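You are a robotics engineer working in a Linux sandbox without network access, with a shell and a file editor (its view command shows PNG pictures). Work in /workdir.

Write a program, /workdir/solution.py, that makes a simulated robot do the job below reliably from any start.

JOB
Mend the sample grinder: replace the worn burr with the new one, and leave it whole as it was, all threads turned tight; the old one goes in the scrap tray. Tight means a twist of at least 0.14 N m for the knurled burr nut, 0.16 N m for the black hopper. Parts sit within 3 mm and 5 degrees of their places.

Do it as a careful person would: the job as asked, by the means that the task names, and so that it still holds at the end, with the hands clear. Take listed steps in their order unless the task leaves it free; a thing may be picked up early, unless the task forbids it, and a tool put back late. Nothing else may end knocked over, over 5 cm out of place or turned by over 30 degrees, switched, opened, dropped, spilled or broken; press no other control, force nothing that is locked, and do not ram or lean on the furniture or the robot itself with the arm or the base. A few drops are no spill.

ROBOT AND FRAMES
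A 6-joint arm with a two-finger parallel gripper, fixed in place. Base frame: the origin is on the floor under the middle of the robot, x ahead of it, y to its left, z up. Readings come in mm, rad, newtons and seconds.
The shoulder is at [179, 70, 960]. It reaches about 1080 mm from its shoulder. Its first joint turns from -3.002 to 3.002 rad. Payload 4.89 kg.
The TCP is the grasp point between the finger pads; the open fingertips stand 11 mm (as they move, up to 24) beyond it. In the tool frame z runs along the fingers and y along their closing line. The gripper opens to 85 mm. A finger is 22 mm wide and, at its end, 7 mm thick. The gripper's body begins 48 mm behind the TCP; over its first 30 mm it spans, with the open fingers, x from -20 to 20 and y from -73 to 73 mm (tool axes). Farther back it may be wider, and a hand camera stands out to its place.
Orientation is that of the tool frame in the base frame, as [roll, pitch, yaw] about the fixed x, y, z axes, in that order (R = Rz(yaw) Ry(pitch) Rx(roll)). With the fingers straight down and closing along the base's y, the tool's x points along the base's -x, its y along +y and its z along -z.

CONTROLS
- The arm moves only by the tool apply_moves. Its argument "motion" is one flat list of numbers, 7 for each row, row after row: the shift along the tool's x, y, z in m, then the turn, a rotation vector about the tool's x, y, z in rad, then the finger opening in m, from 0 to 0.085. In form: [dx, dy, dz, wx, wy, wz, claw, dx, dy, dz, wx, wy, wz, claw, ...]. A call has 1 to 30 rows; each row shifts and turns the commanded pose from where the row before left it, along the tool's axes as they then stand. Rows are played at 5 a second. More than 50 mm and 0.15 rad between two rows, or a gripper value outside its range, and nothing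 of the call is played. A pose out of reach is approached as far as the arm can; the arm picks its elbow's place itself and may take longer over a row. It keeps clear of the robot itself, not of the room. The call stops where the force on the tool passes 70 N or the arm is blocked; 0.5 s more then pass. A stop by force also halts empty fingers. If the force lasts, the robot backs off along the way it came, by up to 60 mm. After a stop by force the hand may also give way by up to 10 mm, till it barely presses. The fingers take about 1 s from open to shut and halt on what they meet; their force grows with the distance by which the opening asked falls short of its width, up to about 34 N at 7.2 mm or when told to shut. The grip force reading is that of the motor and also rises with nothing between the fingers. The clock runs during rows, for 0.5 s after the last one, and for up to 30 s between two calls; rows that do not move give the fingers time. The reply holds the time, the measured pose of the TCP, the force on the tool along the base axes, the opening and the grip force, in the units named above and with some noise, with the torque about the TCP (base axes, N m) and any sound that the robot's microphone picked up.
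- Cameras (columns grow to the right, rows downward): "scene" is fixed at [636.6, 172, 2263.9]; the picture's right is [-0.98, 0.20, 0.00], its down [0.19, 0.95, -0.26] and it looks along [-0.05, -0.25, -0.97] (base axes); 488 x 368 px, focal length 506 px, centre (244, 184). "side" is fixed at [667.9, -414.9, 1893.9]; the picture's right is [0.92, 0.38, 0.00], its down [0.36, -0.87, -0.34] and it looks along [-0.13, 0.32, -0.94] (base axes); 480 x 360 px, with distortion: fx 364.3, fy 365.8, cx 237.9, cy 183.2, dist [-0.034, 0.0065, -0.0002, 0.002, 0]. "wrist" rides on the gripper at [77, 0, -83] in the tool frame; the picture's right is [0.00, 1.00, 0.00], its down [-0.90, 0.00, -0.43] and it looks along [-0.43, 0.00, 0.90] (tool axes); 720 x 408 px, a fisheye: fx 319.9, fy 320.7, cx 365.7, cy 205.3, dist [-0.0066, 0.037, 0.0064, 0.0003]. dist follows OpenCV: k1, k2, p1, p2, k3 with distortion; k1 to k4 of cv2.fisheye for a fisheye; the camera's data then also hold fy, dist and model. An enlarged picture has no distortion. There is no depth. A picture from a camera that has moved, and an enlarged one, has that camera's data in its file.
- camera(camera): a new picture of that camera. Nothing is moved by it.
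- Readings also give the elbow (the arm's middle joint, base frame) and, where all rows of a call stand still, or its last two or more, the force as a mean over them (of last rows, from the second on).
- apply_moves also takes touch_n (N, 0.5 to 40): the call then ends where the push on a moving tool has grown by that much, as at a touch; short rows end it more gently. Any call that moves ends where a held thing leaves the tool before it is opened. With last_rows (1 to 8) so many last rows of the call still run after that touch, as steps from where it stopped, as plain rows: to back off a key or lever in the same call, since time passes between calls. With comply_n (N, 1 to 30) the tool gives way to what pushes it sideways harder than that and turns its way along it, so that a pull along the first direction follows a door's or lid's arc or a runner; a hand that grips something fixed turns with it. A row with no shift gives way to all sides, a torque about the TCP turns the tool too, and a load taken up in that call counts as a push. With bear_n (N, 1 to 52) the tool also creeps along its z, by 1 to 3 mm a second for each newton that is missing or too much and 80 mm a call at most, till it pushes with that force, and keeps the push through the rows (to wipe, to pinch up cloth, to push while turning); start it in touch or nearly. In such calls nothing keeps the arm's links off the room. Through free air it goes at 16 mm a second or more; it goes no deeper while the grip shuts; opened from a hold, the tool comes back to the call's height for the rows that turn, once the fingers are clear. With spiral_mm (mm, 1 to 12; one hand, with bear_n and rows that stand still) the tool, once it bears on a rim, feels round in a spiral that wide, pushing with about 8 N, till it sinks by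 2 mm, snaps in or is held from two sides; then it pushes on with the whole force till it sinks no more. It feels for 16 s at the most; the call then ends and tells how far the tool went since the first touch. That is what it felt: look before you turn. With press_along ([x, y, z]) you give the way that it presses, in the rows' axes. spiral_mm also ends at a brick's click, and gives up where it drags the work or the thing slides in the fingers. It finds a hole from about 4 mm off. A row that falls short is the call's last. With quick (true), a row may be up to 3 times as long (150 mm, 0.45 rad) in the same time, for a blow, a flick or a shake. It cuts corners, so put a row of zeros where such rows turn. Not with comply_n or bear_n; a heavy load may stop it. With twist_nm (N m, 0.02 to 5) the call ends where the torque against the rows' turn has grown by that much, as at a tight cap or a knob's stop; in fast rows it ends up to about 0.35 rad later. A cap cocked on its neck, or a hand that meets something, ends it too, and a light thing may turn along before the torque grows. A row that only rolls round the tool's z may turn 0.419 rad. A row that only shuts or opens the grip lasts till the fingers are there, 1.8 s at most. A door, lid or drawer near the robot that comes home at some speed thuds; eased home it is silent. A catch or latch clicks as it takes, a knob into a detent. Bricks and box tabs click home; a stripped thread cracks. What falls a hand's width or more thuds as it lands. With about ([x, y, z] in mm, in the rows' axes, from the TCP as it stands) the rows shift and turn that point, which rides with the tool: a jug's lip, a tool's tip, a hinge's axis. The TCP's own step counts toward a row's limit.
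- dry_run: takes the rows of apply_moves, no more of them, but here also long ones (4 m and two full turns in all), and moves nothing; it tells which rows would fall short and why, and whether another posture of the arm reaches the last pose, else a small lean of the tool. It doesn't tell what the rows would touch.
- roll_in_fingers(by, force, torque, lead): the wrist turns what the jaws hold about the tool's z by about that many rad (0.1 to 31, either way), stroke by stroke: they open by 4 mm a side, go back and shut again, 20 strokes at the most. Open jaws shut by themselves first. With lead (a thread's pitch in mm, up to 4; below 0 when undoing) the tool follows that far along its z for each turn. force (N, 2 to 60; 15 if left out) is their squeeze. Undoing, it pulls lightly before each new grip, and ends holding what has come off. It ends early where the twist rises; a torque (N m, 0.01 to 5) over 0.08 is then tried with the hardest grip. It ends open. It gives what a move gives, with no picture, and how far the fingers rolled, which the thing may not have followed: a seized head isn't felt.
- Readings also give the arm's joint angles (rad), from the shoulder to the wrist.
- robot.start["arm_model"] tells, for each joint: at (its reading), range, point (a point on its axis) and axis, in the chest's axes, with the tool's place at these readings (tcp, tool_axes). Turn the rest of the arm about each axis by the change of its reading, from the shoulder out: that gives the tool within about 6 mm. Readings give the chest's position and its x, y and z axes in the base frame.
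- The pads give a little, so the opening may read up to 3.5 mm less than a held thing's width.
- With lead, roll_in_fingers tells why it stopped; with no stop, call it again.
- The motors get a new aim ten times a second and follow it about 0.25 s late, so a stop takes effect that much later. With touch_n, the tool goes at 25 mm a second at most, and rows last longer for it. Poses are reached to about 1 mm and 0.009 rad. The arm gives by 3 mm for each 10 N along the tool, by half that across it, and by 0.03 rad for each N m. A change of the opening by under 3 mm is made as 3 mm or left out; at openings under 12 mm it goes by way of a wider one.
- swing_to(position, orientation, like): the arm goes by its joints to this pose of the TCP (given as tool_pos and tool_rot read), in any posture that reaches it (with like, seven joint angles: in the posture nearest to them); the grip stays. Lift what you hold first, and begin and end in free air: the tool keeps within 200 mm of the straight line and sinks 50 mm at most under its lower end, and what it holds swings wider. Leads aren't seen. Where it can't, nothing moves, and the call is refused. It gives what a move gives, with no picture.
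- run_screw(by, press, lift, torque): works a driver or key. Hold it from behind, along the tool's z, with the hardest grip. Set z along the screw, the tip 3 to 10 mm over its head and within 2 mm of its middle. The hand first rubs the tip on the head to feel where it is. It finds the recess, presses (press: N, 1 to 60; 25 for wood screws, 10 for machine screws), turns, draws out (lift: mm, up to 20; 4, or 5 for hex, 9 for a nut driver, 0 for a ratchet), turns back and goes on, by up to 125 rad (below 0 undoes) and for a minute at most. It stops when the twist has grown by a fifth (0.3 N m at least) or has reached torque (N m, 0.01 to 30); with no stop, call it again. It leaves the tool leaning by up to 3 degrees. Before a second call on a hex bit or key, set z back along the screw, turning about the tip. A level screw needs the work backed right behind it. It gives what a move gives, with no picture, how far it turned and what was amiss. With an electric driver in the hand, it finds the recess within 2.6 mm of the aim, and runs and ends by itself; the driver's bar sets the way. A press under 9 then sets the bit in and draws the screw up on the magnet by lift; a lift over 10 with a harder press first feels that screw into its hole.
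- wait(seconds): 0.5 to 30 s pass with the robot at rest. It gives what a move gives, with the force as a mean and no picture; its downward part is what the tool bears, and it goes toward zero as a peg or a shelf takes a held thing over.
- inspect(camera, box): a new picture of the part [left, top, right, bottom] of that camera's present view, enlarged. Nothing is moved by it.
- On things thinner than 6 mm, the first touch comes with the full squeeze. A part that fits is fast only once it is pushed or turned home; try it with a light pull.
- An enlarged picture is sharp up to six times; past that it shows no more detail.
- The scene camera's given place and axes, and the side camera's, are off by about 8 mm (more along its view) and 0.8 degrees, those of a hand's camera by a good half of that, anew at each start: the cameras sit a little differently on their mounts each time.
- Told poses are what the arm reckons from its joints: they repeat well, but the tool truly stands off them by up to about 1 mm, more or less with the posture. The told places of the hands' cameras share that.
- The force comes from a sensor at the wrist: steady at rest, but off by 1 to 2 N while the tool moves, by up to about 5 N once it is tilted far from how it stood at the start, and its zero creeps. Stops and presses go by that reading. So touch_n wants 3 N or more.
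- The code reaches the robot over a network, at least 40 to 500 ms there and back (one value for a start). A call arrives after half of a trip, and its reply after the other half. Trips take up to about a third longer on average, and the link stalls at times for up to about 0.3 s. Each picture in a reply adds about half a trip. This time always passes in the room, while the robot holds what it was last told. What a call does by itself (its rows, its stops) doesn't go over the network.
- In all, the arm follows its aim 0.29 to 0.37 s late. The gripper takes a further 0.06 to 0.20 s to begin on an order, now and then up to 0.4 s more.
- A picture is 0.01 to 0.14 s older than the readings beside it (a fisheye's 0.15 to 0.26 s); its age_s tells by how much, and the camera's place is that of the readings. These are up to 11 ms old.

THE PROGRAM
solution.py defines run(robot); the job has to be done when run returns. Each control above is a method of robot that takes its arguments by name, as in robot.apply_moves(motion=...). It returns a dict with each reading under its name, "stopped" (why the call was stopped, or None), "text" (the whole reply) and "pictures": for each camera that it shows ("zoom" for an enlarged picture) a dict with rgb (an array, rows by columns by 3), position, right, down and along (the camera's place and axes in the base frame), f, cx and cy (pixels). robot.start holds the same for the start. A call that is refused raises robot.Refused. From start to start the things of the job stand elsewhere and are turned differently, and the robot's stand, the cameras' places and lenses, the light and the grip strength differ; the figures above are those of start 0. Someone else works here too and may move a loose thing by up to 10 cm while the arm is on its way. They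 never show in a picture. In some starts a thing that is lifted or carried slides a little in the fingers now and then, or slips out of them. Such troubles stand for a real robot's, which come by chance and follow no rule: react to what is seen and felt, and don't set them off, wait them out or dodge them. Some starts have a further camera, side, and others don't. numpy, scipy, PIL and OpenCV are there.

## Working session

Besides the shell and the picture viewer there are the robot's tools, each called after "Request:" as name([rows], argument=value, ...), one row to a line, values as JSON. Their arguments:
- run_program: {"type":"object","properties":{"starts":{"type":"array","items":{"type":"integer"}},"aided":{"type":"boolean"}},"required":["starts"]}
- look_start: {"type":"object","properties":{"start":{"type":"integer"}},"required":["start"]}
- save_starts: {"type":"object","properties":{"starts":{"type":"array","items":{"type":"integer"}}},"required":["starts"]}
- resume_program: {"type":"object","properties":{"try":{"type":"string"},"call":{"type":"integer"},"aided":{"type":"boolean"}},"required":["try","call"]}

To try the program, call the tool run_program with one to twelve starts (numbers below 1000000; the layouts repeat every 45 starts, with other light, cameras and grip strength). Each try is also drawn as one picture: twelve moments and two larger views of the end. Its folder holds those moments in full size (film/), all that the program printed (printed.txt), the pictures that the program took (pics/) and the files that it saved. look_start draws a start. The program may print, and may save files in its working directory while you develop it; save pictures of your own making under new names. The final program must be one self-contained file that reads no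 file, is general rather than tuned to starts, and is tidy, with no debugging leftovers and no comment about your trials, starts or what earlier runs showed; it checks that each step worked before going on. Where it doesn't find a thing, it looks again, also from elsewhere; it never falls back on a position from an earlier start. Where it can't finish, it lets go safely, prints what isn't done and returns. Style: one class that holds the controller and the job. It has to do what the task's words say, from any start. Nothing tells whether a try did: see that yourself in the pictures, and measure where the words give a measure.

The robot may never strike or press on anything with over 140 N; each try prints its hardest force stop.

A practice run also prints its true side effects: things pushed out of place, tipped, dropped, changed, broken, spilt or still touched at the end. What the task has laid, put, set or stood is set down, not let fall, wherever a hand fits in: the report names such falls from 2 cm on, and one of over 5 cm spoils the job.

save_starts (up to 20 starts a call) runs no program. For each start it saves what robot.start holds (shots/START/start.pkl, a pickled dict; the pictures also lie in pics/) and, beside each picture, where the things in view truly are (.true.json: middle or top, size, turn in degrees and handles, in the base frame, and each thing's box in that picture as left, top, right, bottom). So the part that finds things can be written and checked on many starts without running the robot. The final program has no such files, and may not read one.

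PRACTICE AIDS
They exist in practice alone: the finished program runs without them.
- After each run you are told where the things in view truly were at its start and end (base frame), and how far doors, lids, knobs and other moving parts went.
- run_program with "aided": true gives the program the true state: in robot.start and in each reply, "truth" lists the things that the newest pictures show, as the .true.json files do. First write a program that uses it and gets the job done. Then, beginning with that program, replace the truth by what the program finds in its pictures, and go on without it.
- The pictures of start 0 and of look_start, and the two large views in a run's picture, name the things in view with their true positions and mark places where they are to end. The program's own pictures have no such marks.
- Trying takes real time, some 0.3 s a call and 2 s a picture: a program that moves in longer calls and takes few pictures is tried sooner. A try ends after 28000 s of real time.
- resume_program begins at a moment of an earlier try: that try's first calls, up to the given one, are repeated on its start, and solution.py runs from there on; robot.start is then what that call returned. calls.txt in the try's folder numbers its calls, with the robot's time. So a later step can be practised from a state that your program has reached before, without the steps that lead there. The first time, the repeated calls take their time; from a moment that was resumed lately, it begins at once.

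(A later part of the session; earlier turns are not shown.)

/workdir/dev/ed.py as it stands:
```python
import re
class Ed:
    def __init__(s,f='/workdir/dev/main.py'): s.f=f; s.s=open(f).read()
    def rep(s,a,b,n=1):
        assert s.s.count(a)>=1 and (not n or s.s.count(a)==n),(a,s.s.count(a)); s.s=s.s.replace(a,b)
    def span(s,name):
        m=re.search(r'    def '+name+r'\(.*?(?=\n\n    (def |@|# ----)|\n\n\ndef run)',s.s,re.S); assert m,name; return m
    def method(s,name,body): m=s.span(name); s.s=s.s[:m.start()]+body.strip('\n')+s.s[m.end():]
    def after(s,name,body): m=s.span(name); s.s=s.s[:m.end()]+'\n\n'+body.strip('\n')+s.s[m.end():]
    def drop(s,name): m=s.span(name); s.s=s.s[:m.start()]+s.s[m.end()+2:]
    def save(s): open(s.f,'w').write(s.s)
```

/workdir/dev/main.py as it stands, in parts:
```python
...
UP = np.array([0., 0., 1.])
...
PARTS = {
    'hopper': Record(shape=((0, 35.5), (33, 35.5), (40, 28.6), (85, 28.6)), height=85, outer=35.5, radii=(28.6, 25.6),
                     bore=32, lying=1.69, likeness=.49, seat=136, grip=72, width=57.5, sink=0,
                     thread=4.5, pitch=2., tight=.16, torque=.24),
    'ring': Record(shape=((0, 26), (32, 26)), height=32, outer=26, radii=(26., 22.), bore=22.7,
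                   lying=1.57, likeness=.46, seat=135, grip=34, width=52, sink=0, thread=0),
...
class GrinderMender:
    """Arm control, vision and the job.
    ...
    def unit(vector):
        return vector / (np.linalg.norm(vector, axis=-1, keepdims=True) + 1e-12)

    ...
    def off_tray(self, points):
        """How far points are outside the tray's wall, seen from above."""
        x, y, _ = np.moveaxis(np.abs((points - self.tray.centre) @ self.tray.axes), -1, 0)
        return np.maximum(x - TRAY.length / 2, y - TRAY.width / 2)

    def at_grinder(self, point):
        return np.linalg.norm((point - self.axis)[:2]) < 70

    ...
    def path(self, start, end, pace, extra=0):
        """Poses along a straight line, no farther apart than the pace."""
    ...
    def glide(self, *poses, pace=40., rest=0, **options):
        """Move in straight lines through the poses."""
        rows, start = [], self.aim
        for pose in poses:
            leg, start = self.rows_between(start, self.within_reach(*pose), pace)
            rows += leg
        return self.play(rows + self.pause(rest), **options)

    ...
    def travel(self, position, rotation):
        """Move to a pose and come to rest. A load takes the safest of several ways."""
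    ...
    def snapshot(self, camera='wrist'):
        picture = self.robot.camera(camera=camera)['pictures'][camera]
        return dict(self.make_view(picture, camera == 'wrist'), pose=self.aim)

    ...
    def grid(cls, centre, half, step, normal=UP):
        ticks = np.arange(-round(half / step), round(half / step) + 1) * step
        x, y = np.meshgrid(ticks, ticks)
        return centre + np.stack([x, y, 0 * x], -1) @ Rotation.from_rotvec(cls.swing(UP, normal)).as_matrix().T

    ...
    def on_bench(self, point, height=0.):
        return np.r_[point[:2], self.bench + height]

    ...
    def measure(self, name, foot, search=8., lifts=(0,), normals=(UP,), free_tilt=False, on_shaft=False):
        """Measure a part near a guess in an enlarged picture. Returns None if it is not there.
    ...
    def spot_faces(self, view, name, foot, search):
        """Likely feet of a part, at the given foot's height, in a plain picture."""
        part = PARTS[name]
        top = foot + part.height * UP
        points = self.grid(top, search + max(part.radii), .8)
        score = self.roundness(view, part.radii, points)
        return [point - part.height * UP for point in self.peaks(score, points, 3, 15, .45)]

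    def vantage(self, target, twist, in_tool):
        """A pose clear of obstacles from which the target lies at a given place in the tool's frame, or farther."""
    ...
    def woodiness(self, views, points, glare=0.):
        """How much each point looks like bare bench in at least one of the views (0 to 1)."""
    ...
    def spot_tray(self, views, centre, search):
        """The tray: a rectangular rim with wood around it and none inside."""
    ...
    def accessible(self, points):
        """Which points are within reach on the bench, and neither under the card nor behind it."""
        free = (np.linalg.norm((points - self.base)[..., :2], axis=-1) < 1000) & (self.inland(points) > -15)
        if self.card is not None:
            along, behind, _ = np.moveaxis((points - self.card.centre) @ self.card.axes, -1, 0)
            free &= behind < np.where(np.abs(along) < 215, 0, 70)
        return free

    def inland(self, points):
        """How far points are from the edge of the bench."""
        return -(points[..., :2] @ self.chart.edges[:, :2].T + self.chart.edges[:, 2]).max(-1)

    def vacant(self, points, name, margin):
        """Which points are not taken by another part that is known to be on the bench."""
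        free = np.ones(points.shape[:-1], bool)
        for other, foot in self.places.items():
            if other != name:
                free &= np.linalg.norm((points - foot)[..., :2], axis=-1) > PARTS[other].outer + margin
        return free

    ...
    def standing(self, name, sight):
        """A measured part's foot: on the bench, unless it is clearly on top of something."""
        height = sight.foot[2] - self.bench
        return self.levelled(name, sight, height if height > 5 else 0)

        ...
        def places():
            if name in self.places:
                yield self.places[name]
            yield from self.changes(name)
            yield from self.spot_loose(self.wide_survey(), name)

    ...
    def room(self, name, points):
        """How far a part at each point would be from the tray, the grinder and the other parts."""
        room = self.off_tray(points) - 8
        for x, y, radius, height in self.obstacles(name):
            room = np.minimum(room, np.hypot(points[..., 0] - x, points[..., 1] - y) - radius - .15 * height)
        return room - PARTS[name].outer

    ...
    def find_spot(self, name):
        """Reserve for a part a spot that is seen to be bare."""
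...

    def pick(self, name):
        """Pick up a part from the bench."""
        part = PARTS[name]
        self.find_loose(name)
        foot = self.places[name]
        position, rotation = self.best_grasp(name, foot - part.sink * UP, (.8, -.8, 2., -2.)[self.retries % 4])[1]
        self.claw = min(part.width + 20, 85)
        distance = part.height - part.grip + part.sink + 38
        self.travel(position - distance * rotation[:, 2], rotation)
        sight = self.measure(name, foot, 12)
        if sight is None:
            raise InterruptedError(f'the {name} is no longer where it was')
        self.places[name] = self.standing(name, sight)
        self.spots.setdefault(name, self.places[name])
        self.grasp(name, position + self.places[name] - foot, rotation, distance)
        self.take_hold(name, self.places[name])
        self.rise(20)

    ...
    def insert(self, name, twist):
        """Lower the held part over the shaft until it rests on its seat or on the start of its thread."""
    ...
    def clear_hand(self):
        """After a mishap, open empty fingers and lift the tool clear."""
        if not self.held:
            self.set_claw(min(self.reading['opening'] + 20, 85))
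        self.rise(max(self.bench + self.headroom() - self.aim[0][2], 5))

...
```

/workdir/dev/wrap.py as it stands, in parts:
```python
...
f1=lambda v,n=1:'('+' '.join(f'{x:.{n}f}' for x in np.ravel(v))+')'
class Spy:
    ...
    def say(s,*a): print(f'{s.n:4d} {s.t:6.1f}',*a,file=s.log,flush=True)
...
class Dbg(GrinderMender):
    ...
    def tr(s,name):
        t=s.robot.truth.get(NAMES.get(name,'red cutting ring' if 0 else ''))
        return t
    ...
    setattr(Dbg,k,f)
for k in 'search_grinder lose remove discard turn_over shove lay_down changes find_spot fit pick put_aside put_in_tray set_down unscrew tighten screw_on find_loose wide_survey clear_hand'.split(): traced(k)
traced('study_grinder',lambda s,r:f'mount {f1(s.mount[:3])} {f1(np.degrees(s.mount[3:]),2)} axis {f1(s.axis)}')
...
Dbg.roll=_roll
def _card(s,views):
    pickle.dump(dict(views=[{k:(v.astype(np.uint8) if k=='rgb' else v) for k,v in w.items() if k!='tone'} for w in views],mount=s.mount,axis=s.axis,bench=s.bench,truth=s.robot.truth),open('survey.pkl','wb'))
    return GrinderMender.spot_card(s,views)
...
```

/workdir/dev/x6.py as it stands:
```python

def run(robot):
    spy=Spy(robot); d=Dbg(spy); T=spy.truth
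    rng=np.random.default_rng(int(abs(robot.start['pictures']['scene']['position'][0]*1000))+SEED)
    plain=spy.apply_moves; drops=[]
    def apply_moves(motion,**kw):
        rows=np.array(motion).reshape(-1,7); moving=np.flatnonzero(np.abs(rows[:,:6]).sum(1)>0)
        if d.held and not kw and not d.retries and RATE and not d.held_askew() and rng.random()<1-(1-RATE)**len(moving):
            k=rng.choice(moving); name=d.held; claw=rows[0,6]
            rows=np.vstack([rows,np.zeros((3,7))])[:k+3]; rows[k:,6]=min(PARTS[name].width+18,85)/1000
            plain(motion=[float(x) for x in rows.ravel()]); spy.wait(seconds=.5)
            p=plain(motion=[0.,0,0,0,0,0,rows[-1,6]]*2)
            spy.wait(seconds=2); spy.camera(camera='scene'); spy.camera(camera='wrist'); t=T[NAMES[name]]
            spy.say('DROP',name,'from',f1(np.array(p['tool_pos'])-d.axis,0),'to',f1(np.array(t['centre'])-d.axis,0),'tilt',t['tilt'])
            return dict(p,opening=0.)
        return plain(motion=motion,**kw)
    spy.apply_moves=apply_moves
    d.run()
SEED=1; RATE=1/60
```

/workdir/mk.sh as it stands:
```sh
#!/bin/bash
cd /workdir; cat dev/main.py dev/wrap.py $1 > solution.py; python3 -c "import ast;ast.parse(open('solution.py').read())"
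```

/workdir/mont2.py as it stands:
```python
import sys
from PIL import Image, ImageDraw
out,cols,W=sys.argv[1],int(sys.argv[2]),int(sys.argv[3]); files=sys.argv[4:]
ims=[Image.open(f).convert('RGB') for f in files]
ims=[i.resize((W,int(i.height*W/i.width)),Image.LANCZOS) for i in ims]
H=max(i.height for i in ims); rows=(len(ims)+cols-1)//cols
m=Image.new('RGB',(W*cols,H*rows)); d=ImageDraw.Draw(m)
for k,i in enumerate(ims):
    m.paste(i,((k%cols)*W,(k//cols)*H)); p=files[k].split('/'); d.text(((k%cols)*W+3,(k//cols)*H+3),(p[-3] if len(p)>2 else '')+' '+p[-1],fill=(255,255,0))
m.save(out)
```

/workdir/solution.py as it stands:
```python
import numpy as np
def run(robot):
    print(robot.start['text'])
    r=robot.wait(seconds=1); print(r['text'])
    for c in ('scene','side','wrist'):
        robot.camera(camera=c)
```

```bash
cd /workdir && cat > dev/p8.py <<'EOF'
import sys; sys.path.insert(0,'/workdir/dev')
from ed import Ed
e=Ed()
e.rep("from contextlib import suppress\n","from contextlib import suppress\nfrom itertools import groupby\n")
e.rep("        self.misses = []\n","        self.misses = []\n        self.bumped = False\n")
e.rep("""        self.glide(*route, pace=26. if self.held else 40., rest=2)
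""","""        self.pursue(route)

    def pursue(self, route):
        \"\"\"Go along a route, feeling the way wherever it sinks among the parts, since one may have been moved.\"\"\"
        tallest = max([PARTS[name].height for name in self.places], default=0)
        level = self.bench + tallest + (self.hold.foot[2] + 15 if self.held else 29)
        steps, start = [], self.aim[0]
        for end, rotation in route:
            if start[2] > level > end[2] + 4:
                steps.append((False, (start + (end - start) * (start[2] - level) / (start - end)[2], rotation)))
            steps.append((min(start[2], level) > end[2] + 4, (end, rotation)))
            start = end
        legs = [(sinks, [pose for _, pose in leg]) for sinks, leg in groupby(steps, key=lambda step: step[0])]
        for index, (sinks, poses) in enumerate(legs, 1):
            if not sinks:
                self.glide(*poses, pace=26. if self.held else 40., rest=2 * (index == len(legs)))
            elif self.glide(*poses, pace=5., touch_n=10.):
                self.bumped = True
                raise InterruptedError('the hand met something on its way down')
""")
e.method('look_for','''
    def look_down(self, target, twist, in_tool):
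        """A plain picture from above, by which the places of the parts that it shows are kept up to date."""
        self.travel(*self.vantage(target, twist, in_tool))
        view = self.snapshot()
        for name, foot in self.parked().items():
            guesses = self.spot_faces(view, name, self.on_bench(foot), 130)
            if all(np.linalg.norm((guess - foot)[:2]) > 8 for guess in guesses):
                moved = self.confirm(name, [guess for guess in guesses if self.vacant(guess, name, 0)])
                self.places[name] = foot if moved is None else moved
        return view

    def parked(self):
        """The feet of the parts that stand on the bench."""
        return {name: foot for name, foot in self.places.items()
                if name not in self.fallen and not self.at_grinder(foot) and self.off_tray(foot) > 0}

    def confirm(self, name, guesses):
        """The measured foot of a part that stands on the bench at one of the guesses, or None."""
        for guess in guesses:
            sight = self.measure(name, guess) if self.accessible(guess) else None
            if sight is not None and -8 < sight.foot[2] - self.bench < 13:
                return self.standing(name, sight)
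        return None

    def look_for(self, name, near):
        """Look from above for a part that stands on the bench near a place. Returns its foot and normal, or None."""
        view = self.look_down(self.on_bench(near, PARTS[name].height), 0., (20, 0, 160))
        foot = self.confirm(name, self.spot_faces(view, name, self.on_bench(near), 130))
        return None if foot is None else Record(foot=foot, normal=UP)
''')
e.rep("""                self.travel(*self.vantage(self.tray.centre, twist, (25, 0, 170)))
                tray = self.spot_tray([self.snapshot()], self.tray.centre, 130)
""","""                tray = self.spot_tray([self.look_down(self.tray.centre, twist, (25, 0, 170))], self.tray.centre, 130)
""")
e.rep("""                self.travel(*self.vantage(spot, 0., (70, 0, 170)))
                bare = self.woodiness([self.snapshot()], self.grid(spot, PARTS[name].outer + 10, 2), glare=.4)
""","""                view = self.look_down(spot, 0., (70, 0, 170))
                bare = self.woodiness([view], self.grid(spot, PARTS[name].outer + 10, 2), glare=.4)
""")
e.rep("""                if np.percentile(cv2.blur(bare, (9, 9)), 2) > least:
""","""                if np.percentile(cv2.blur(bare, (9, 9)), 2) > least and self.room(name, spot) >= 5:
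""")
e.rep("""            if name not in self.spots:
                self.find_spot(name)
            spot = self.spots[name]
""","""            if name not in self.spots or self.room(name, self.spots[name]) < 5:
                self.find_spot(name)
            spot = self.spots[name]
""")
e.rep("""            self.misses.append((position, rotation))
""","""            self.misses.append((position, rotation))
            self.bumped = True
""")
e.rep("""                if self.retries:
                    self.clear_hand()
                return step(*arguments)
""","""                if self.retries:
                    self.clear_hand()
                if self.bumped:
                    self.review()
                return step(*arguments)
""")
e.after('clear_hand','''
    def review(self):
        """After an unexpected touch, see where the parts on the bench are now, the tallest first."""
        self.bumped = False
        for name in sorted(self.parked(), key=lambda name: -PARTS[name].height):
            self.look_down(self.on_bench(self.places[name], PARTS[name].height), 0., (0, 0, 200))
''')
e.save()
EOF
python3 dev/p8.py; awk 'length>120{print NR": "length": "$0}' dev/main.py; sed -n '/def x6\|class /,$p' dev/x6.py | head -70
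```

```text
(no output)
```

```bash
cd /workdir && cat dev/x6.py; cat > dev/x9.py <<'EOF'


# ---- stale-belief harness: the parked hopper is believed to be up to 100 mm from where it is
class Stale(Dbg):
    def put_aside(s):
        name=s.held; r=Dbg.put_aside(s)
        if name=='hopper' and not hasattr(s,'real'):
            s.real=s.places['hopper'].copy(); s.rng=np.random.default_rng(int(abs(s.real[0])*10)); s.blind=True
        return r
    def fake(s):
        if hasattr(s,'real') and 'hopper' in s.places and not s.at_grinder(s.places['hopper']):
            real=s.places['hopper']; a=np.arctan2(*(real-s.axis)[1::-1])+s.rng.uniform(-1.2,1.2)
            s.places['hopper']=real+95*np.array([np.cos(a),np.sin(a),0]); s.robot.say('FAKE',f1(real),'->',f1(s.places['hopper']))
    def find_spot(s,name):
        if name=='nut' and hasattr(s,'real') and not hasattr(s,'done'):
            # put the nut's spot right beside the real hopper, and hide the hopper from the map
            s.done=True; real=s.places['hopper']
            ring=[real+62*np.array([np.cos(a),np.sin(a),0]) for a in np.arange(0,6.28,.3)]
            keep=s.places.pop('hopper')
            spot=max(ring,key=lambda p:min(s.room('nut',p),40)+.3*min(s.inland(p),200)-100*(not s.accessible(p))-.3*max(np.linalg.norm((p-s.base)[:2])-740,0))
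            s.spots['nut']=spot; s.places['hopper']=real+95*s.unit(real-spot); s.robot.say('FAKE',f1(real),'->',f1(s.places['hopper']),'spot',f1(spot))
            return
        if name=='ring' and not s.retries: s.fake()
        return Dbg.find_spot(s,name)
    def look_down(s,*a):
        old={k:v.copy() for k,v in s.places.items()}; r=Dbg.look_down(s,*a)
        for k,v in old.items():
            if np.linalg.norm(s.places[k]-v)>0: s.robot.say('TRACK',k,f1(v),'->',f1(s.places[k]),'true',(s.tr(k) or {}).get('centre'))
        return r
    def pick(s,name):
        if name in('new burr','nut') and not s.retries and s.rng.random()<.6: s.fake()
        return Dbg.pick(s,name)
def run(robot):
    spy=Spy(robot); d=Stale(spy); d.run()
EOF
python3 - <<'EOF'
s=open('/workdir/dev/wrap.py').read()
s=s.replace("wide_survey clear_hand'","wide_survey clear_hand review'")
s=s.replace("def _card(s,views):","""def _down(s,*a):
    old={k:v.copy() for k,v in s.places.items()}; r=GrinderMender.look_down(s,*a)
    for k,v in old.items():
        if np.linalg.norm(s.places[k]-v)>0: s.robot.say('TRACK',k,f1(v),'->',f1(s.places[k]),'true',(s.tr(k) or {}).get('centre'))
    return r
Dbg.look_down=_down
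def _card(s,views):""")
open('/workdir/dev/wrap.py','w').write(s)
s=open('/workdir/dev/x9.py').read()
a=s.index("    def look_down"); b=s.index("    def pick")
open('/workdir/dev/x9.py','w').write(s[:a]+s[b:])
EOF
./mk.sh dev/x9.py
```

```text
def run(robot):
    spy=Spy(robot); d=Dbg(spy); T=spy.truth
    rng=np.random.default_rng(int(abs(robot.start['pictures']['scene']['position'][0]*1000))+SEED)
    plain=spy.apply_moves; drops=[]
    def apply_moves(motion,**kw):
        rows=np.array(motion).reshape(-1,7); moving=np.flatnonzero(np.abs(rows[:,:6]).sum(1)>0)
        if d.held and not kw and not d.retries and RATE and not d.held_askew() and rng.random()<1-(1-RATE)**len(moving):
            k=rng.choice(moving); name=d.held; claw=rows[0,6]
            rows=np.vstack([rows,np.zeros((3,7))])[:k+3]; rows[k:,6]=min(PARTS[name].width+18,85)/1000
            plain(motion=[float(x) for x in rows.ravel()]); spy.wait(seconds=.5)
            p=plain(motion=[0.,0,0,0,0,0,rows[-1,6]]*2)
            spy.wait(seconds=2); spy.camera(camera='scene'); spy.camera(camera='wrist'); t=T[NAMES[name]]
            spy.say('DROP',name,'from',f1(np.array(p['tool_pos'])-d.axis,0),'to',f1(np.array(t['centre'])-d.axis,0),'tilt',t['tilt'])
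            return dict(p,opening=0.)
        return plain(motion=motion,**kw)
    spy.apply_moves=apply_moves
    d.run()
SEED=1; RATE=1/60
```

Request:
run_program(starts=[116,117,118,119,120,121,135,136], aided=true)

```text
start 116: the program ran to its end; ended at 829 s after 384 calls; force stops 0; side effects: none; picture: runs/034_start116/film.png
truly, at the start (base frame, mm): sample grinder middle [727.0, -266.0, 999.0], turned -179.0 degrees; new burr middle [751.0, -116.0, 922.0], turned -123.0 degrees; red cutting ring middle [727.0, -289.0, 1061.0], turned -179.0 degrees; knurled burr nut middle [727.0, -289.0, 1084.0], turned -179.0 degrees; black hopper middle [727.0, -289.0, 1088.0], turned -179.0 degrees; scrap top [914.0, -113.0, 914.0], turned -158.0 degrees
truly, at the end (base frame, mm): sample grinder middle [727.0, -266.0, 999.0], turned -179.0 degrees; new burr middle [727.0, -288.0, 1065.0], turned -134.0 degrees; red cutting ring middle [727.0, -288.0, 1061.0], turned 44.0 degrees; knurled burr nut middle [727.0, -289.0, 1084.0], turned 106.0 degrees; black hopper middle [727.0, -289.0, 1089.0], turned 57.0 degrees; worn burr middle [915.0, -114.0, 926.0], turned -178.0 degrees; scrap top [914.0, -113.0, 914.0], turned -158.0 degrees; scrap tray middle [914.0, -113.0, 921.0], turned -158.0 degrees; grinder leaflet middle [805.0, -484.0, 1043.0], turned 175.0 degrees; top sink unit drawer middle [996.0, -272.0, 777.0], slid to 0.0 (shut 0.0, open 475.0)
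truly, parts that move: top sink unit drawer slides from 0 (shut) to 475 (open) mm: 0 at the start, 0 to 0 on the way, 0 at the end; second sink unit drawer slides from 0 (shut) to 475 (open) mm: 0 at the start, 0 to 0 on the way, 0 at the end
Setback: the hand met something on its way down.
Setback: the hand met something on its way down.
Setback: the nut slipped out of the fingers.
The grinder is mended.

start 117: the program ran to its end; ended at 703 s after 354 calls; force stops 0; side effects: none; picture: runs/034_start117/film.png
truly, at the start (base frame, mm): sample grinder middle [754.0, 175.0, 999.0], turned -136.0 degrees; new burr middle [808.0, 301.0, 922.0], turned -135.0 degrees; red cutting ring middle [769.0, 159.0, 1061.0], turned -136.0 degrees; knurled burr nut middle [769.0, 159.0, 1084.0], turned -136.0 degrees; black hopper middle [769.0, 159.0, 1088.0], turned -136.0 degrees; scrap top [704.0, 403.0, 914.0], turned -160.0 degrees
truly, at the end (base frame, mm): sample grinder middle [754.0, 175.0, 999.0], turned -136.0 degrees; new burr middle [769.0, 159.0, 1065.0], turned -149.0 degrees; black hopper middle [769.0, 159.0, 1089.0], turned 53.0 degrees; worn burr middle [705.0, 405.0, 926.0], turned -70.0 degrees; scrap top [704.0, 403.0, 914.0], turned -160.0 degrees; scrap tray middle [704.0, 403.0, 921.0], turned -160.0 degrees; top sink unit drawer middle [861.0, 336.0, 777.0], slid to 0.0 (shut 0.0, open 475.0); tea towel middle [1075.0, 482.0, 911.0], its own corners [[818.0, 449.0, 911.0], [1030.0, 234.0, 911.0], [1321.0, 513.0, 911.0], [1109.0, 727.0, 911.0]], 100% lying open
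truly, parts that move: top sink unit drawer slides from 0 (shut) to 475 (open) mm: 0 at the start, 0 to 0 on the way, 0 at the end; second sink unit drawer slides from 0 (shut) to 475 (open) mm: 0 at the start, 0 to 0 on the way, 0 at the end; third sink unit drawer slides from 0 (shut) to 475 (open) mm: 0 at the start, 0 to 0 on the way, 0 at the end
Setback: the hand met something on its way down.
The grinder is mended.

start 118: the program ran to its end; ended at 358 s after 140 calls; force stops 0; side effects: none; picture: runs/034_start118/film.png
truly, at the start (base frame, mm): sample grinder middle [627.0, -265.0, 999.0], turned -144.0 degrees; new burr middle [443.0, -196.0, 922.0], turned -162.0 degrees; red cutting ring middle [641.0, -283.0, 1061.0], turned -144.0 degrees; knurled burr nut middle [641.0, -283.0, 1084.0], turned -144.0 degrees; black hopper middle [641.0, -283.0, 1088.0], turned -144.0 degrees; scrap top [814.0, -283.0, 914.0], turned 170.0 degrees
truly, at the end (base frame, mm): sample grinder middle [627.0, -265.0, 999.0], turned -144.0 degrees; new burr middle [443.0, -196.0, 922.0], turned -162.0 degrees; red cutting ring middle [485.0, -391.0, 926.0], turned -139.0 degrees; knurled burr nut middle [777.0, -164.0, 917.0], turned 75.0 degrees; black hopper middle [785.0, -153.0, 952.0], turned 96.0 degrees; worn burr middle [641.0, -283.0, 1065.0], turned -144.0 degrees; scrap top [814.0, -283.0, 914.0], turned 170.0 degrees; scrap tray middle [814.0, -283.0, 921.0], turned 170.0 degrees; top sink unit drawer middle [846.0, -322.0, 777.0], slid to 0.0 (shut 0.0, open 475.0); grinder leaflet middle [654.0, -533.0, 1043.0], turned -172.0 degrees; tea towel middle [1101.0, -370.0, 911.0], its own corners [[896.0, -212.0, 911.0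], [893.0, -513.0, 911.0], [1296.0, -522.0, 911.0], [1298.0, -221.0, 911.0]], 100% lying open
truly, parts that move: top sink unit drawer slides from 0 (shut) to 475 (open) mm: 0 at the start, 0 to 0 on the way, 0 at the end; second sink unit drawer slides from 0 (shut) to 475 (open) mm: 0 at the start, 0 to 0 on the way, 0 at the end
Setback: the hand met something on its way down.
Setback: the hand met something on its way down.
Setback: the hand met something on its way down.
Setback: the hand met something on its way down.
Setback: the hand met something on its way down.
Setback: the hand met something on its way down.
Giving up: a step failed again and again. Not done: take off the nut, put the worn burr in the tray, fit the new burr, fit the nut, fit the ring, fit the hopper, check the tray.

start 119: the program ran to its end; ended at 313 s after 138 calls; force stops 0; side effects: none; picture: runs/034_start119/film.png
truly, at the start (base frame, mm): sample grinder middle [707.0, -275.0, 999.0], turned -174.0 degrees; new burr middle [567.0, -267.0, 922.0], turned -48.0 degrees; red cutting ring middle [709.0, -298.0, 1061.0], turned -174.0 degrees; knurled burr nut middle [709.0, -298.0, 1084.0], turned -174.0 degrees; black hopper middle [709.0, -298.0, 1088.0], turned -174.0 degrees; worn burr middle [709.0, -298.0, 1065.0], turned -174.0 degrees; scrap top [875.0, -239.0, 914.0], turned 153.0 degrees
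truly, at the end (base frame, mm): sample grinder middle [707.0, -275.0, 999.0], turned -174.0 degrees; new burr middle [567.0, -267.0, 922.0], turned -48.0 degrees; red cutting ring middle [554.0, -382.0, 926.0], turned -142.0 degrees; knurled burr nut middle [540.0, -196.0, 920.0], turned -72.0 degrees; black hopper middle [561.0, -188.0, 952.0], turned 10.0 degrees; worn burr middle [709.0, -298.0, 1065.0], turned -174.0 degrees; scrap top [875.0, -239.0, 914.0], turned 153.0 degrees; scrap tray middle [875.0, -239.0, 921.0], turned 153.0 degrees; grinder leaflet middle [735.0, -554.0, 1043.0], turned 178.0 degrees
truly, parts that move: top sink unit drawer slides from 0 (shut) to 475 (open) mm: 0 at the start, 0 to 0 on the way, 0 at the end
Setback: the hand met something on its way down.
Setback: the hand met something on its way down.
Setback: the hand met something on its way down.
Setback: the hand met something on its way down.
Setback: the hand met something on its way down.
Setback: the hand met something on its way down.
Giving up: a step failed again and again. Not done: take off the nut, put the worn burr in the tray, fit the new burr, fit the nut, fit the ring, fit the hopper, check the tray.

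start 120: the program ran to its end; ended at 2000 s after 899 calls; force stops 0; side effects: sg hopper on the floor; picture: runs/034_start120/film.png
truly, at the start (base frame, mm): sample grinder middle [238.0, -616.0, 999.0], turned 152.0 degrees; new burr middle [167.0, -480.0, 922.0], turned 108.0 degrees; red cutting ring middle [228.0, -636.0, 1061.0], turned 152.0 degrees; knurled burr nut middle [228.0, -636.0, 1084.0], turned 152.0 degrees; black hopper middle [228.0, -636.0, 1088.0], turned 152.0 degrees; worn burr middle [228.0, -636.0, 1065.0], turned 152.0 degrees; scrap top [409.0, -754.0, 914.0], turned 150.0 degrees
truly, at the end (base frame, mm): sample grinder middle [238.0, -616.0, 999.0], turned 152.0 degrees; new burr middle [228.0, -636.0, 1065.0], turned 113.0 degrees; red cutting ring middle [228.0, -636.0, 1061.0], turned 152.0 degrees; knurled burr nut middle [228.0, -636.0, 1084.0], turned 65.0 degrees; black hopper middle [617.0, -463.0, 42.0], turned 148.0 degrees; worn burr middle [407.0, -755.0, 926.0], turned 148.0 degrees; scrap top [409.0, -754.0, 914.0], turned 150.0 degrees; scrap tray middle [409.0, -754.0, 921.0], turned 150.0 degrees; grinder leaflet middle [132.0, -810.0, 1043.0], turned 135.0 degrees; top sink unit drawer middle [406.0, -790.0, 777.0], slid to 0.0 (shut 0.0, open 475.0)
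truly, parts that move: top sink unit drawer slides from 0 (shut) to 475 (open) mm: 0 at the start, 0 to 0 on the way, 0 at the end; second sink unit drawer slides from 0 (shut) to 475 (open) mm: 0 at the start, 0 to 0 on the way, 0 at the end
Setback: the hand met something on its way down.
Setback: the hand met something on its way down.
Setback: the hand met something on its way down.
Setback: the nut is no longer where it was.
Setback: the hopper was not found on the bench.
Setback: the hopper was not found on the bench.
Setback: the hopper was not found on the bench.
Setback: the hopper was not found on the bench.
Setback: the hopper was not found on the bench.
Setback: the hopper was not found on the bench.
Giving up: a step failed again and again. Not done: fit the hopper, check the tray.

start 121: the program ran to its end; ended at 85 s after 51 calls; force stops 0; side effects: none; picture: runs/034_start121/film.png
truly, at the start (base frame, mm): sample grinder middle [770.0, -284.0, 999.0], turned -178.0 degrees; new burr middle [652.0, -231.0, 922.0], turned -126.0 degrees; red cutting ring middle [771.0, -306.0, 1061.0], turned -178.0 degrees; knurled burr nut middle [771.0, -306.0, 1084.0], turned -178.0 degrees; black hopper middle [771.0, -306.0, 1088.0], turned -178.0 degrees; worn burr middle [771.0, -306.0, 1065.0], turned -178.0 degrees; scrap top [927.0, -227.0, 914.0], turned 157.0 degrees
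truly, at the end (base frame, mm): sample grinder middle [770.0, -284.0, 999.0], turned -178.0 degrees; new burr middle [652.0, -231.0, 922.0], turned -126.0 degrees; red cutting ring middle [771.0, -306.0, 1061.0], turned -178.0 degrees; knurled burr nut middle [771.0, -306.0, 1084.0], turned -178.0 degrees; black hopper middle [771.0, -306.0, 1088.0], turned -178.0 degrees; worn burr middle [771.0, -306.0, 1065.0], turned -178.0 degrees; scrap top [927.0, -227.0, 914.0], turned 157.0 degrees; scrap tray middle [927.0, -227.0, 921.0], turned 157.0 degrees; grinder leaflet middle [825.0, -556.0, 1043.0], turned 179.0 degrees
truly, parts that move: top sink unit drawer slides from 0 (shut) to 475 (open) mm: 0 at the start, 0 to 0 on the way, 0 at the end
Giving up: there is no free place for the hopper. Not done: take off the hopper, take off the ring, take off the nut, put the worn burr in the tray, fit the new burr, fit the nut, fit the ring, fit the hopper, check the tray.

start 135: the program ran to its end; ended at 864 s after 399 calls; force stops 0; side effects: none; picture: runs/034_start135/film.png
truly, at the start (base frame, mm): sample grinder middle [604.0, -240.0, 999.0], turned -179.0 degrees; new burr middle [485.0, -97.0, 922.0], turned -167.0 degrees; red cutting ring middle [605.0, -262.0, 1061.0], turned -179.0 degrees; knurled burr nut middle [605.0, -262.0, 1084.0], turned -179.0 degrees; black hopper middle [605.0, -262.0, 1088.0], turned -179.0 degrees; worn burr middle [605.0, -262.0, 1065.0], turned -179.0 degrees; scrap top [790.0, -180.0, 914.0], turned -153.0 degrees
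truly, at the end (base frame, mm): sample grinder middle [604.0, -240.0, 999.0], turned -179.0 degrees; new burr middle [604.0, -262.0, 1065.0], turned -172.0 degrees; black hopper middle [605.0, -262.0, 1089.0], turned 31.0 degrees; worn burr middle [789.0, -181.0, 926.0], turned -167.0 degrees; scrap top [790.0, -180.0, 914.0], turned -153.0 degrees; scrap tray middle [790.0, -180.0, 921.0], turned -153.0 degrees; grinder leaflet middle [652.0, -485.0, 1043.0], turned -176.0 degrees; top sink unit drawer middle [846.0, -272.0, 777.0], slid to 0.0 (shut 0.0, open 475.0); tea towel middle [1101.0, -320.0, 911.0], its own corners [[896.0, -162.0, 911.0], [893.0, -463.0, 911.0], [1296.0, -472.0, 911.0], [1298.0, -171.0, 911.0]], 100% lying open
truly, parts that move: top sink unit drawer slides from 0 (shut) to 475 (open) mm: 0 at the start, 0 to 0 on the way, 0 at the end; second sink unit drawer slides from 0 (shut) to 475 (open) mm: 0 at the start, 0 to 0 on the way, 0 at the end
Setback: the hand met something on its way down.
Setback: the hand met something on its way down.
Setback: the hand met something on its way down.
Setback: the hand met something on its way down.
Setback: the nut is no longer where it was.
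Setback: the ring slipped out of the fingers.
The grinder is mended.

start 136: the program ran to its end; ended at 694 s after 355 calls; force stops 0; side effects: none; picture: runs/034_start136/film.png
truly, at the start (base frame, mm): sample grinder middle [658.0, -380.0, 999.0], turned -180.0 degrees; new burr middle [550.0, -195.0, 922.0], turned -132.0 degrees; red cutting ring middle [658.0, -402.0, 1061.0], turned -180.0 degrees; knurled burr nut middle [658.0, -402.0, 1084.0], turned -180.0 degrees; black hopper middle [658.0, -402.0, 1088.0], turned -180.0 degrees; scrap top [757.0, -221.0, 914.0], turned -164.0 degrees
truly, at the end (base frame, mm): sample grinder middle [658.0, -380.0, 999.0], turned -180.0 degrees; new burr middle [658.0, -403.0, 1065.0], turned -139.0 degrees; knurled burr nut middle [658.0, -402.0, 1084.0], turned 143.0 degrees; black hopper middle [658.0, -402.0, 1089.0], turned 31.0 degrees; worn burr middle [759.0, -223.0, 926.0], turned 179.0 degrees; scrap top [757.0, -221.0, 914.0], turned -164.0 degrees; scrap tray middle [757.0, -221.0, 921.0], turned -164.0 degrees; top sink unit drawer middle [846.0, -372.0, 777.0], slid to 0.0 (shut 0.0, open 475.0); grinder leaflet middle [650.0, -603.0, 1043.0], turned -177.0 degrees
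truly, parts that move: top sink unit drawer slides from 0 (shut) to 475 (open) mm: 0 at the start, 0 to 0 on the way, 0 at the end; second sink unit drawer slides from 0 (shut) to 475 (open) mm: 0 at the start, 0 to 0 on the way, 0 at the end
Setback: the nut sat badly in the fingers.
The grinder is mended.
```

```bash
cd /workdir; echo == 121; sed -n '13,$p' runs/034_start121/log.txt | cut -c1-200; echo == 118; awk '/> remove ring/{p=1} p' runs/034_start118/log.txt | grep -v "roll \|torque" | cut -c1-170 | head -60
```

```text
== 121
  30   47.6    . tray (1.087)
  33   57.3    m new burr r=0.93 q=1.00 c=(652.2 -231.7 928.9) n=(0.0 0.0) err(0.2 -0.7 -5.1) truetilt 0 (-0.18 -0.27)True
  33   57.3 < prepare card ('(824.3 -462.3 909.9)', '(-0.02 -1.00)', 1.94) true [825.0, -556.0, 1043.0] tray (922.8 -228.8 931.9) 1.09 true [927.0, -227.0, 914.0]
  33   57.3 > remove hopper
  33   57.3 > find_spot hopper
  35   59.8    . bare (0.162)
  37   61.9    . bare (0.123)
  39   65.5    . bare (0.074)
  41   69.8    . bare (0.148)
  43   71.9    . bare (0.148)
  45   74.0    . bare (0.123)
  47   77.7    . bare (0.037)
  49   82.0    . bare (0.136)
  49   82.0 ! find_spot RuntimeError('there is no free place for the hopper')
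  49   82.0 ! remove RuntimeError('there is no free place for the hopper')
  49   82.0 > clear_hand
== 118
  62  151.9 > remove ring
  62  151.9 FAKE (786.2 -150.6 910.5) -> (844.8 -75.9 910.5)
  62  151.9 > find_spot ring
  64  159.2    . bare (1.000)
  64  159.2 > look_at_grinder (0.0)
  66  163.3    m nut r=0.93 q=1.00 c=(641.3 -283.0 1091.4) n=(0.0 0.0) err(0.3 0.0 -0.1) truetilt 0 (0.04 0.76)True
  66  163.3 < look_at_grinder axis (641.2 -283.0 910.5)
  70  176.1 > put_aside
  70  176.1 > set_down (485.6 -390.7 910.5) (0.4) (7.0)
  73  188.2 > look_in_hand
  74  188.2    m ring r=0.89 q=0.98 c=(486.0 -391.0 966.2) n=(-0.3 -0.1) err(1.1 -1.0 0.2) truetilt 0 (0.81 -0.11)True
  75  188.2    m ring r=0.90 q=0.98 c=(486.0 -391.0 966.2) n=(-0.3 -0.1) err(1.1 -1.0 0.2) truetilt 0 (0.82 -0.11)True
  75  188.2 < look_in_hand True foot (-0.3 -0.3 34.1) n (0.2 0.2)
  76  194.1    ~ {'touch_n': 4.0} stopped in row 13: touch p (485.7 -390.9 944.2) F (0.6 -0.3 0.5) op 51.7
  78  197.5 > remove nut
  78  197.5 FAKE (844.8 -75.9 910.5) -> (913.8 -10.5 910.5) spot (799.8 -118.5 910.5)
  78  197.5 > look_at_grinder (-2.8)
  80  203.7    m nut r=0.93 q=1.00 c=(641.5 -282.6 1091.7) n=(0.0 0.0) err(0.5 0.4 0.2) truetilt 0 (0.07 0.83)True
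  80  203.7 < look_at_grinder axis (641.5 -282.5 910.5)
  83  212.6 > unscrew nut
 116  300.6 > put_aside
 116  300.6 > set_down (799.8 -118.5 910.5) (2.8) (7.0)
 118  306.8    ~ {'touch_n': 10.0} stopped in row 7: touch p (762.8 -157.4 1021.6) F (0.8 -0.1 1.3) op 20.1
 118  306.8 ! set_down InterruptedError('the hand met something on its way down')
 118  306.8 ! put_aside InterruptedError('the hand met something on its way down')
 118  306.8 ! remove InterruptedError('the hand met something on its way down')
 118  306.8 > clear_hand
 119  309.6 > review
 121  314.0    ~ {'touch_n': 10.0} stopped in row 6: touch p (764.1 -160.9 1022.6) F (0.6 0.2 0.8) op 20.1
 121  314.0 ! review InterruptedError('the hand met something on its way down')
 121  314.0 > clear_hand
 122  316.8 > review
 124  321.2    ~ {'touch_n': 10.0} stopped in row 6: touch p (765.9 -163.6 1023.4) F (0.9 -0.1 0.3) op 20.1
 124  321.2 ! review InterruptedError('the hand met something on its way down')
 124  321.2 > clear_hand
 125  324.0 > review
 127  328.4    ~ {'touch_n': 10.0} stopped in row 6: touch p (767.1 -166.0 1023.1) F (0.2 -0.4 0.1) op 20.1
 127  328.4 ! review InterruptedError('the hand met something on its way down')
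 127  328.4 > clear_hand
 128  331.1 > review
 130  335.8    ~ {'touch_n': 10.0} stopped in row 6: touch p (768.2 -169.0 1023.2) F (0.6 0.1 0.5) op 20.1
 130  335.8 ! review InterruptedError('the hand met something on its way down')
 130  335.8 > clear_hand
 131  338.5 > review
 133  342.9    ~ {'touch_n': 10.0} stopped in row 6: touch p (770.0 -172.2 1023.2) F (0.7 -0.3 0.1) op 20.1
 133  342.9 ! review InterruptedError('the hand met something on its way down')
 133  342.9 > clear_hand
 134  345.7 > put_aside
 134  345.7 > set_down (799.8 -118.5 910.5) (2.0) (7.0)
 136  350.0    ~ {'touch_n': 10.0} stopped in row 6: touch p (773.3 -167.2 1023.1) F (0.5 0.0 0.2) op 20.1
 136  350.0 ! set_down InterruptedError('the hand met something on its way down')
 136  350.0 ! put_aside InterruptedError('the hand met something on its way down')
 137  351.5    ~ {'touch_n': 4.0} stopped in row 3: touch p (773.3 -167.2 1023.1) F (0.6 -0.1 0.5) op 20.1
 138  353.4 > clear_hand
```

```bash
cd /workdir && echo == 120; grep -n "FAKE\|TRACK\|m hopper\|! \(put_aside\|pick\|set_down\)\|touch_n': 10\|> set_down\|> review" runs/034_start120/log.txt | cut -c1-190 | head -50; grep -h "bare" runs/032_start76/log.txt
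```

```text
== 120
27:  53  106.6 > set_down (432.1 -623.2 910.0) (2.8) (7.0)
29:  56  113.5    m hopper r=0.73 q=0.99 c=(431.5 -625.0 1017.9) n=(0.1 -1.3) err(0.4 1.0 -0.6) truetilt 1 (-0.15 -0.23)True
30:  57  113.5    m hopper r=0.73 q=0.99 c=(431.4 -625.1 1018.1) n=(-0.0 -1.2) err(0.4 0.8 -0.4) truetilt 1 (-0.16 -0.23)True
34:  60  120.5 FAKE (431.5 -623.1 910.0) -> (522.2 -594.9 910.0)
41:  68  139.8 > set_down (264.1 -455.2 910.0) (0.0) (7.0)
48:  78  157.2 FAKE (522.2 -594.9 910.0) -> (607.4 -552.9 910.0) spot (466.6 -622.4 910.0)
61: 116  242.9 > set_down (466.6 -622.4 910.0) (2.8) (7.0)
62: 120  255.2    ~ {'touch_n': 10.0} stopped in row 11: touch p (447.0 -642.7 969.0) F (2.1 0.3 2.1) op 20.8
63: 120  255.2 ! set_down InterruptedError('the hand met something on its way down')
64: 120  255.2 ! put_aside InterruptedError('the hand met something on its way down')
67: 121  258.3 > review
68: 127  271.4    ~ {'touch_n': 10.0} stopped in row 5: touch p (466.5 -606.3 979.5) F (0.1 0.2 -1.0) op 20.8
71: 128  274.2 > review
72: 132  282.4    ~ {'touch_n': 10.0} stopped in row 7: touch p (451.7 -612.1 973.1) F (0.3 -0.1 -1.0) op 20.8
75: 133  285.6 > review
79: 147  318.9 > set_down (466.6 -622.4 910.0) (0.0) (7.0)
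93: 167  355.6 > set_down (408.1 -752.7 914.0) (-0.3)
127: 211  426.8 ! pick InterruptedError('the nut is no longer where it was')
134: 216  434.3 TRACK nut (465.9 -621.5 910.0) -> (407.3 -548.6 910.0) true [407.0, -550.0, 917.0]
189: 336  677.0    m hopper r=0.52 q=0.55 c=(210.9 -684.5 994.4) n=(0.0 0.0) err(-406.1 -221.5 909.9) truetilt 180 (-0.15 -0.19)True
190: 337  677.0    m hopper r=0.51 q=0.56 c=(211.4 -685.0 994.1) n=(0.0 0.0) err(-405.6 -222.0 909.6) truetilt 180 (-0.14 -0.19)True
191: 338  677.0    m hopper r=0.40 q=0.49 c=(216.4 -679.8 993.2) n=(0.0 0.0) err(-400.6 -216.8 908.7) truetilt 180 (-0.13 -0.15)True
193: 349  706.1    m hopper r=0.41 q=0.55 c=(223.4 -660.8 998.9) n=(0.0 0.0) err(-393.6 -197.8 914.4) truetilt 180 (-0.02 -0.12)True
194: 350  706.1    m hopper r=0.38 q=0.58 c=(229.0 -657.4 997.7) n=(0.0 0.0) err(-388.0 -194.4 913.2) truetilt 180 (0.04 -0.16)True
195: 351  706.1    m hopper r=0.41 q=0.45 c=(221.5 -639.2 996.7) n=(0.0 0.0) err(-395.5 -176.2 912.2) truetilt 180 (0.11 -0.17)True
197: 362  735.5    m hopper r=0.43 q=0.54 c=(228.8 -696.6 996.6) n=(0.0 0.0) err(-388.2 -233.6 912.1) truetilt 180 (-0.09 -0.16)True
198: 363  735.5    m hopper r=0.43 q=0.45 c=(233.3 -692.0 993.7) n=(0.0 0.0) err(-383.7 -229.0 909.2) truetilt 180 (-0.14 -0.17)True
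200: 374  765.3    m hopper r=0.44 q=0.54 c=(231.1 -674.6 1000.4) n=(0.0 0.0) err(-385.9 -211.6 915.9) truetilt 180 (-0.05 -0.14)True
204: 394  816.1    m hopper r=0.43 q=0.53 c=(201.6 -670.6 991.9) n=(0.0 0.0) err(-415.4 -207.6 907.4) truetilt 180 (-0.13 -0.19)True
205: 395  816.1    m hopper r=0.45 q=0.56 c=(203.4 -671.2 991.8) n=(0.0 0.0) err(-413.6 -208.2 907.3) truetilt 180 (-0.12 -0.18)True
206: 396  816.1    m hopper r=0.42 q=0.53 c=(207.9 -666.3 997.8) n=(0.0 0.0) err(-409.1 -203.3 913.3) truetilt 180 (-0.12 -0.17)True
210: 412  854.6 ! pick InterruptedError('the hopper was not found on the bench')
218: 440  929.1    m hopper r=0.52 q=0.55 c=(211.5 -684.7 994.3) n=(0.0 0.0) err(-405.5 -221.7 909.8) truetilt 180 (-0.14 -0.19)True
219: 441  929.1    m hopper r=0.49 q=0.52 c=(212.8 -685.9 993.0) n=(0.0 0.0) err(-404.2 -222.9 908.5) truetilt 180 (-0.12 -0.19)True
221: 452  957.8    m hopper r=0.40 q=0.54 c=(207.9 -657.9 999.1) n=(0.0 0.0) err(-409.1 -194.9 914.6) truetilt 180 (-0.01 -0.10)True
222: 453  957.8    m hopper r=0.37 q=0.50 c=(228.9 -662.0 995.4) n=(0.0 0.0) err(-388.1 -199.0 910.9) truetilt 180 (0.11 -0.12)True
223: 454  957.8    m hopper r=0.42 q=0.52 c=(217.2 -649.5 997.8) n=(0.0 0.0) err(-399.8 -186.5 913.3) truetilt 180 (0.02 -0.11)True
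225: 465  987.9    m hopper r=0.43 q=0.48 c=(232.9 -691.4 995.3) n=(0.0 0.0) err(-384.1 -228.4 910.8) truetilt 180 (-0.14 -0.17)True
226: 466  987.9    m hopper r=0.43 q=0.49 c=(221.7 -691.7 995.9) n=(0.0 0.0) err(-395.3 -228.7 911.4) truetilt 180 (0.07 -0.11)True
228: 477 1017.1    m hopper r=0.44 q=0.53 c=(231.0 -674.3 999.6) n=(0.0 0.0) err(-386.0 -211.3 915.1) truetilt 180 (-0.05 -0.13)True
229: 478 1017.1    m hopper r=0.46 q=0.53 c=(240.7 -670.1 996.5) n=(0.0 0.0) err(-376.3 -207.1 912.0) truetilt 180 (-0.13 -0.16)True
233: 498 1067.5    m hopper r=0.43 q=0.46 c=(197.2 -660.5 994.0) n=(0.0 0.0) err(-419.8 -197.5 909.5) truetilt 180 (0.06 -0.10)True
234: 499 1067.5    m hopper r=0.45 q=0.60 c=(203.1 -670.7 991.1) n=(0.0 0.0) err(-413.9 -207.7 906.6) truetilt 180 (-0.13 -0.18)True
235: 500 1067.5    m hopper r=0.36 q=0.45 c=(386.3 -720.1 992.3) n=(0.0 0.0) err(-230.7 -257.1 907.8) truetilt 180 (-0.16 -0.22)True
239: 516 1106.0 ! pick InterruptedError('the hopper was not found on the bench')
247: 544 1179.9    m hopper r=0.52 q=0.55 c=(211.9 -683.6 995.4) n=(0.0 0.0) err(-405.1 -220.6 910.9) truetilt 180 (-0.15 -0.19)True
248: 545 1179.9    m hopper r=0.42 q=0.52 c=(214.8 -685.5 991.6) n=(0.0 0.0) err(-402.2 -222.5 907.1) truetilt 180 (-0.09 -0.16)True
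250: 556 1208.9    m hopper r=0.39 q=0.53 c=(210.0 -658.1 998.4) n=(0.0 0.0) err(-407.0 -195.1 913.9) truetilt 180 (-0.01 -0.10)True
251: 557 1208.9    m hopper r=0.37 q=0.53 c=(228.9 -658.5 998.3) n=(0.0 0.0) err(-388.1 -195.5 913.8) truetilt 180 (0.04 -0.14)True
252: 558 1208.9    m hopper r=0.41 q=0.50 c=(221.8 -639.4 998.7) n=(0.0 0.0) err(-395.2 -176.4 914.2) truetilt 180 (0.13 -0.15)True
  35   63.8    . bare (0.560)
  37   66.1    . bare (0.500)
  39   70.1    . bare (0.469)
  41   74.7    . bare (0.617)
  67  141.6    . bare (1.000)
  81  173.2    . bare (0.997)
```

```bash
cd /workdir && P=runs/034_start121/pics; ls $P | grep wrist.png | tr '\n' ' '; python3 mont2.py m.png 3 560 $(ls $P/*wrist.png | sed -n '3p;7p;10p;11p;12p;13p')
```

```text
000_wrist.png 004_wrist.png 008_wrist.png 011_wrist.png 015_wrist.png 018_wrist.png 033_wrist.png 036_wrist.png 039_wrist.png 042_wrist.png 044_wrist.png 047_wrist.png 049_wrist.png 052_wrist.png 054_wrist.png 057_wrist.png 059_wrist.png 
```

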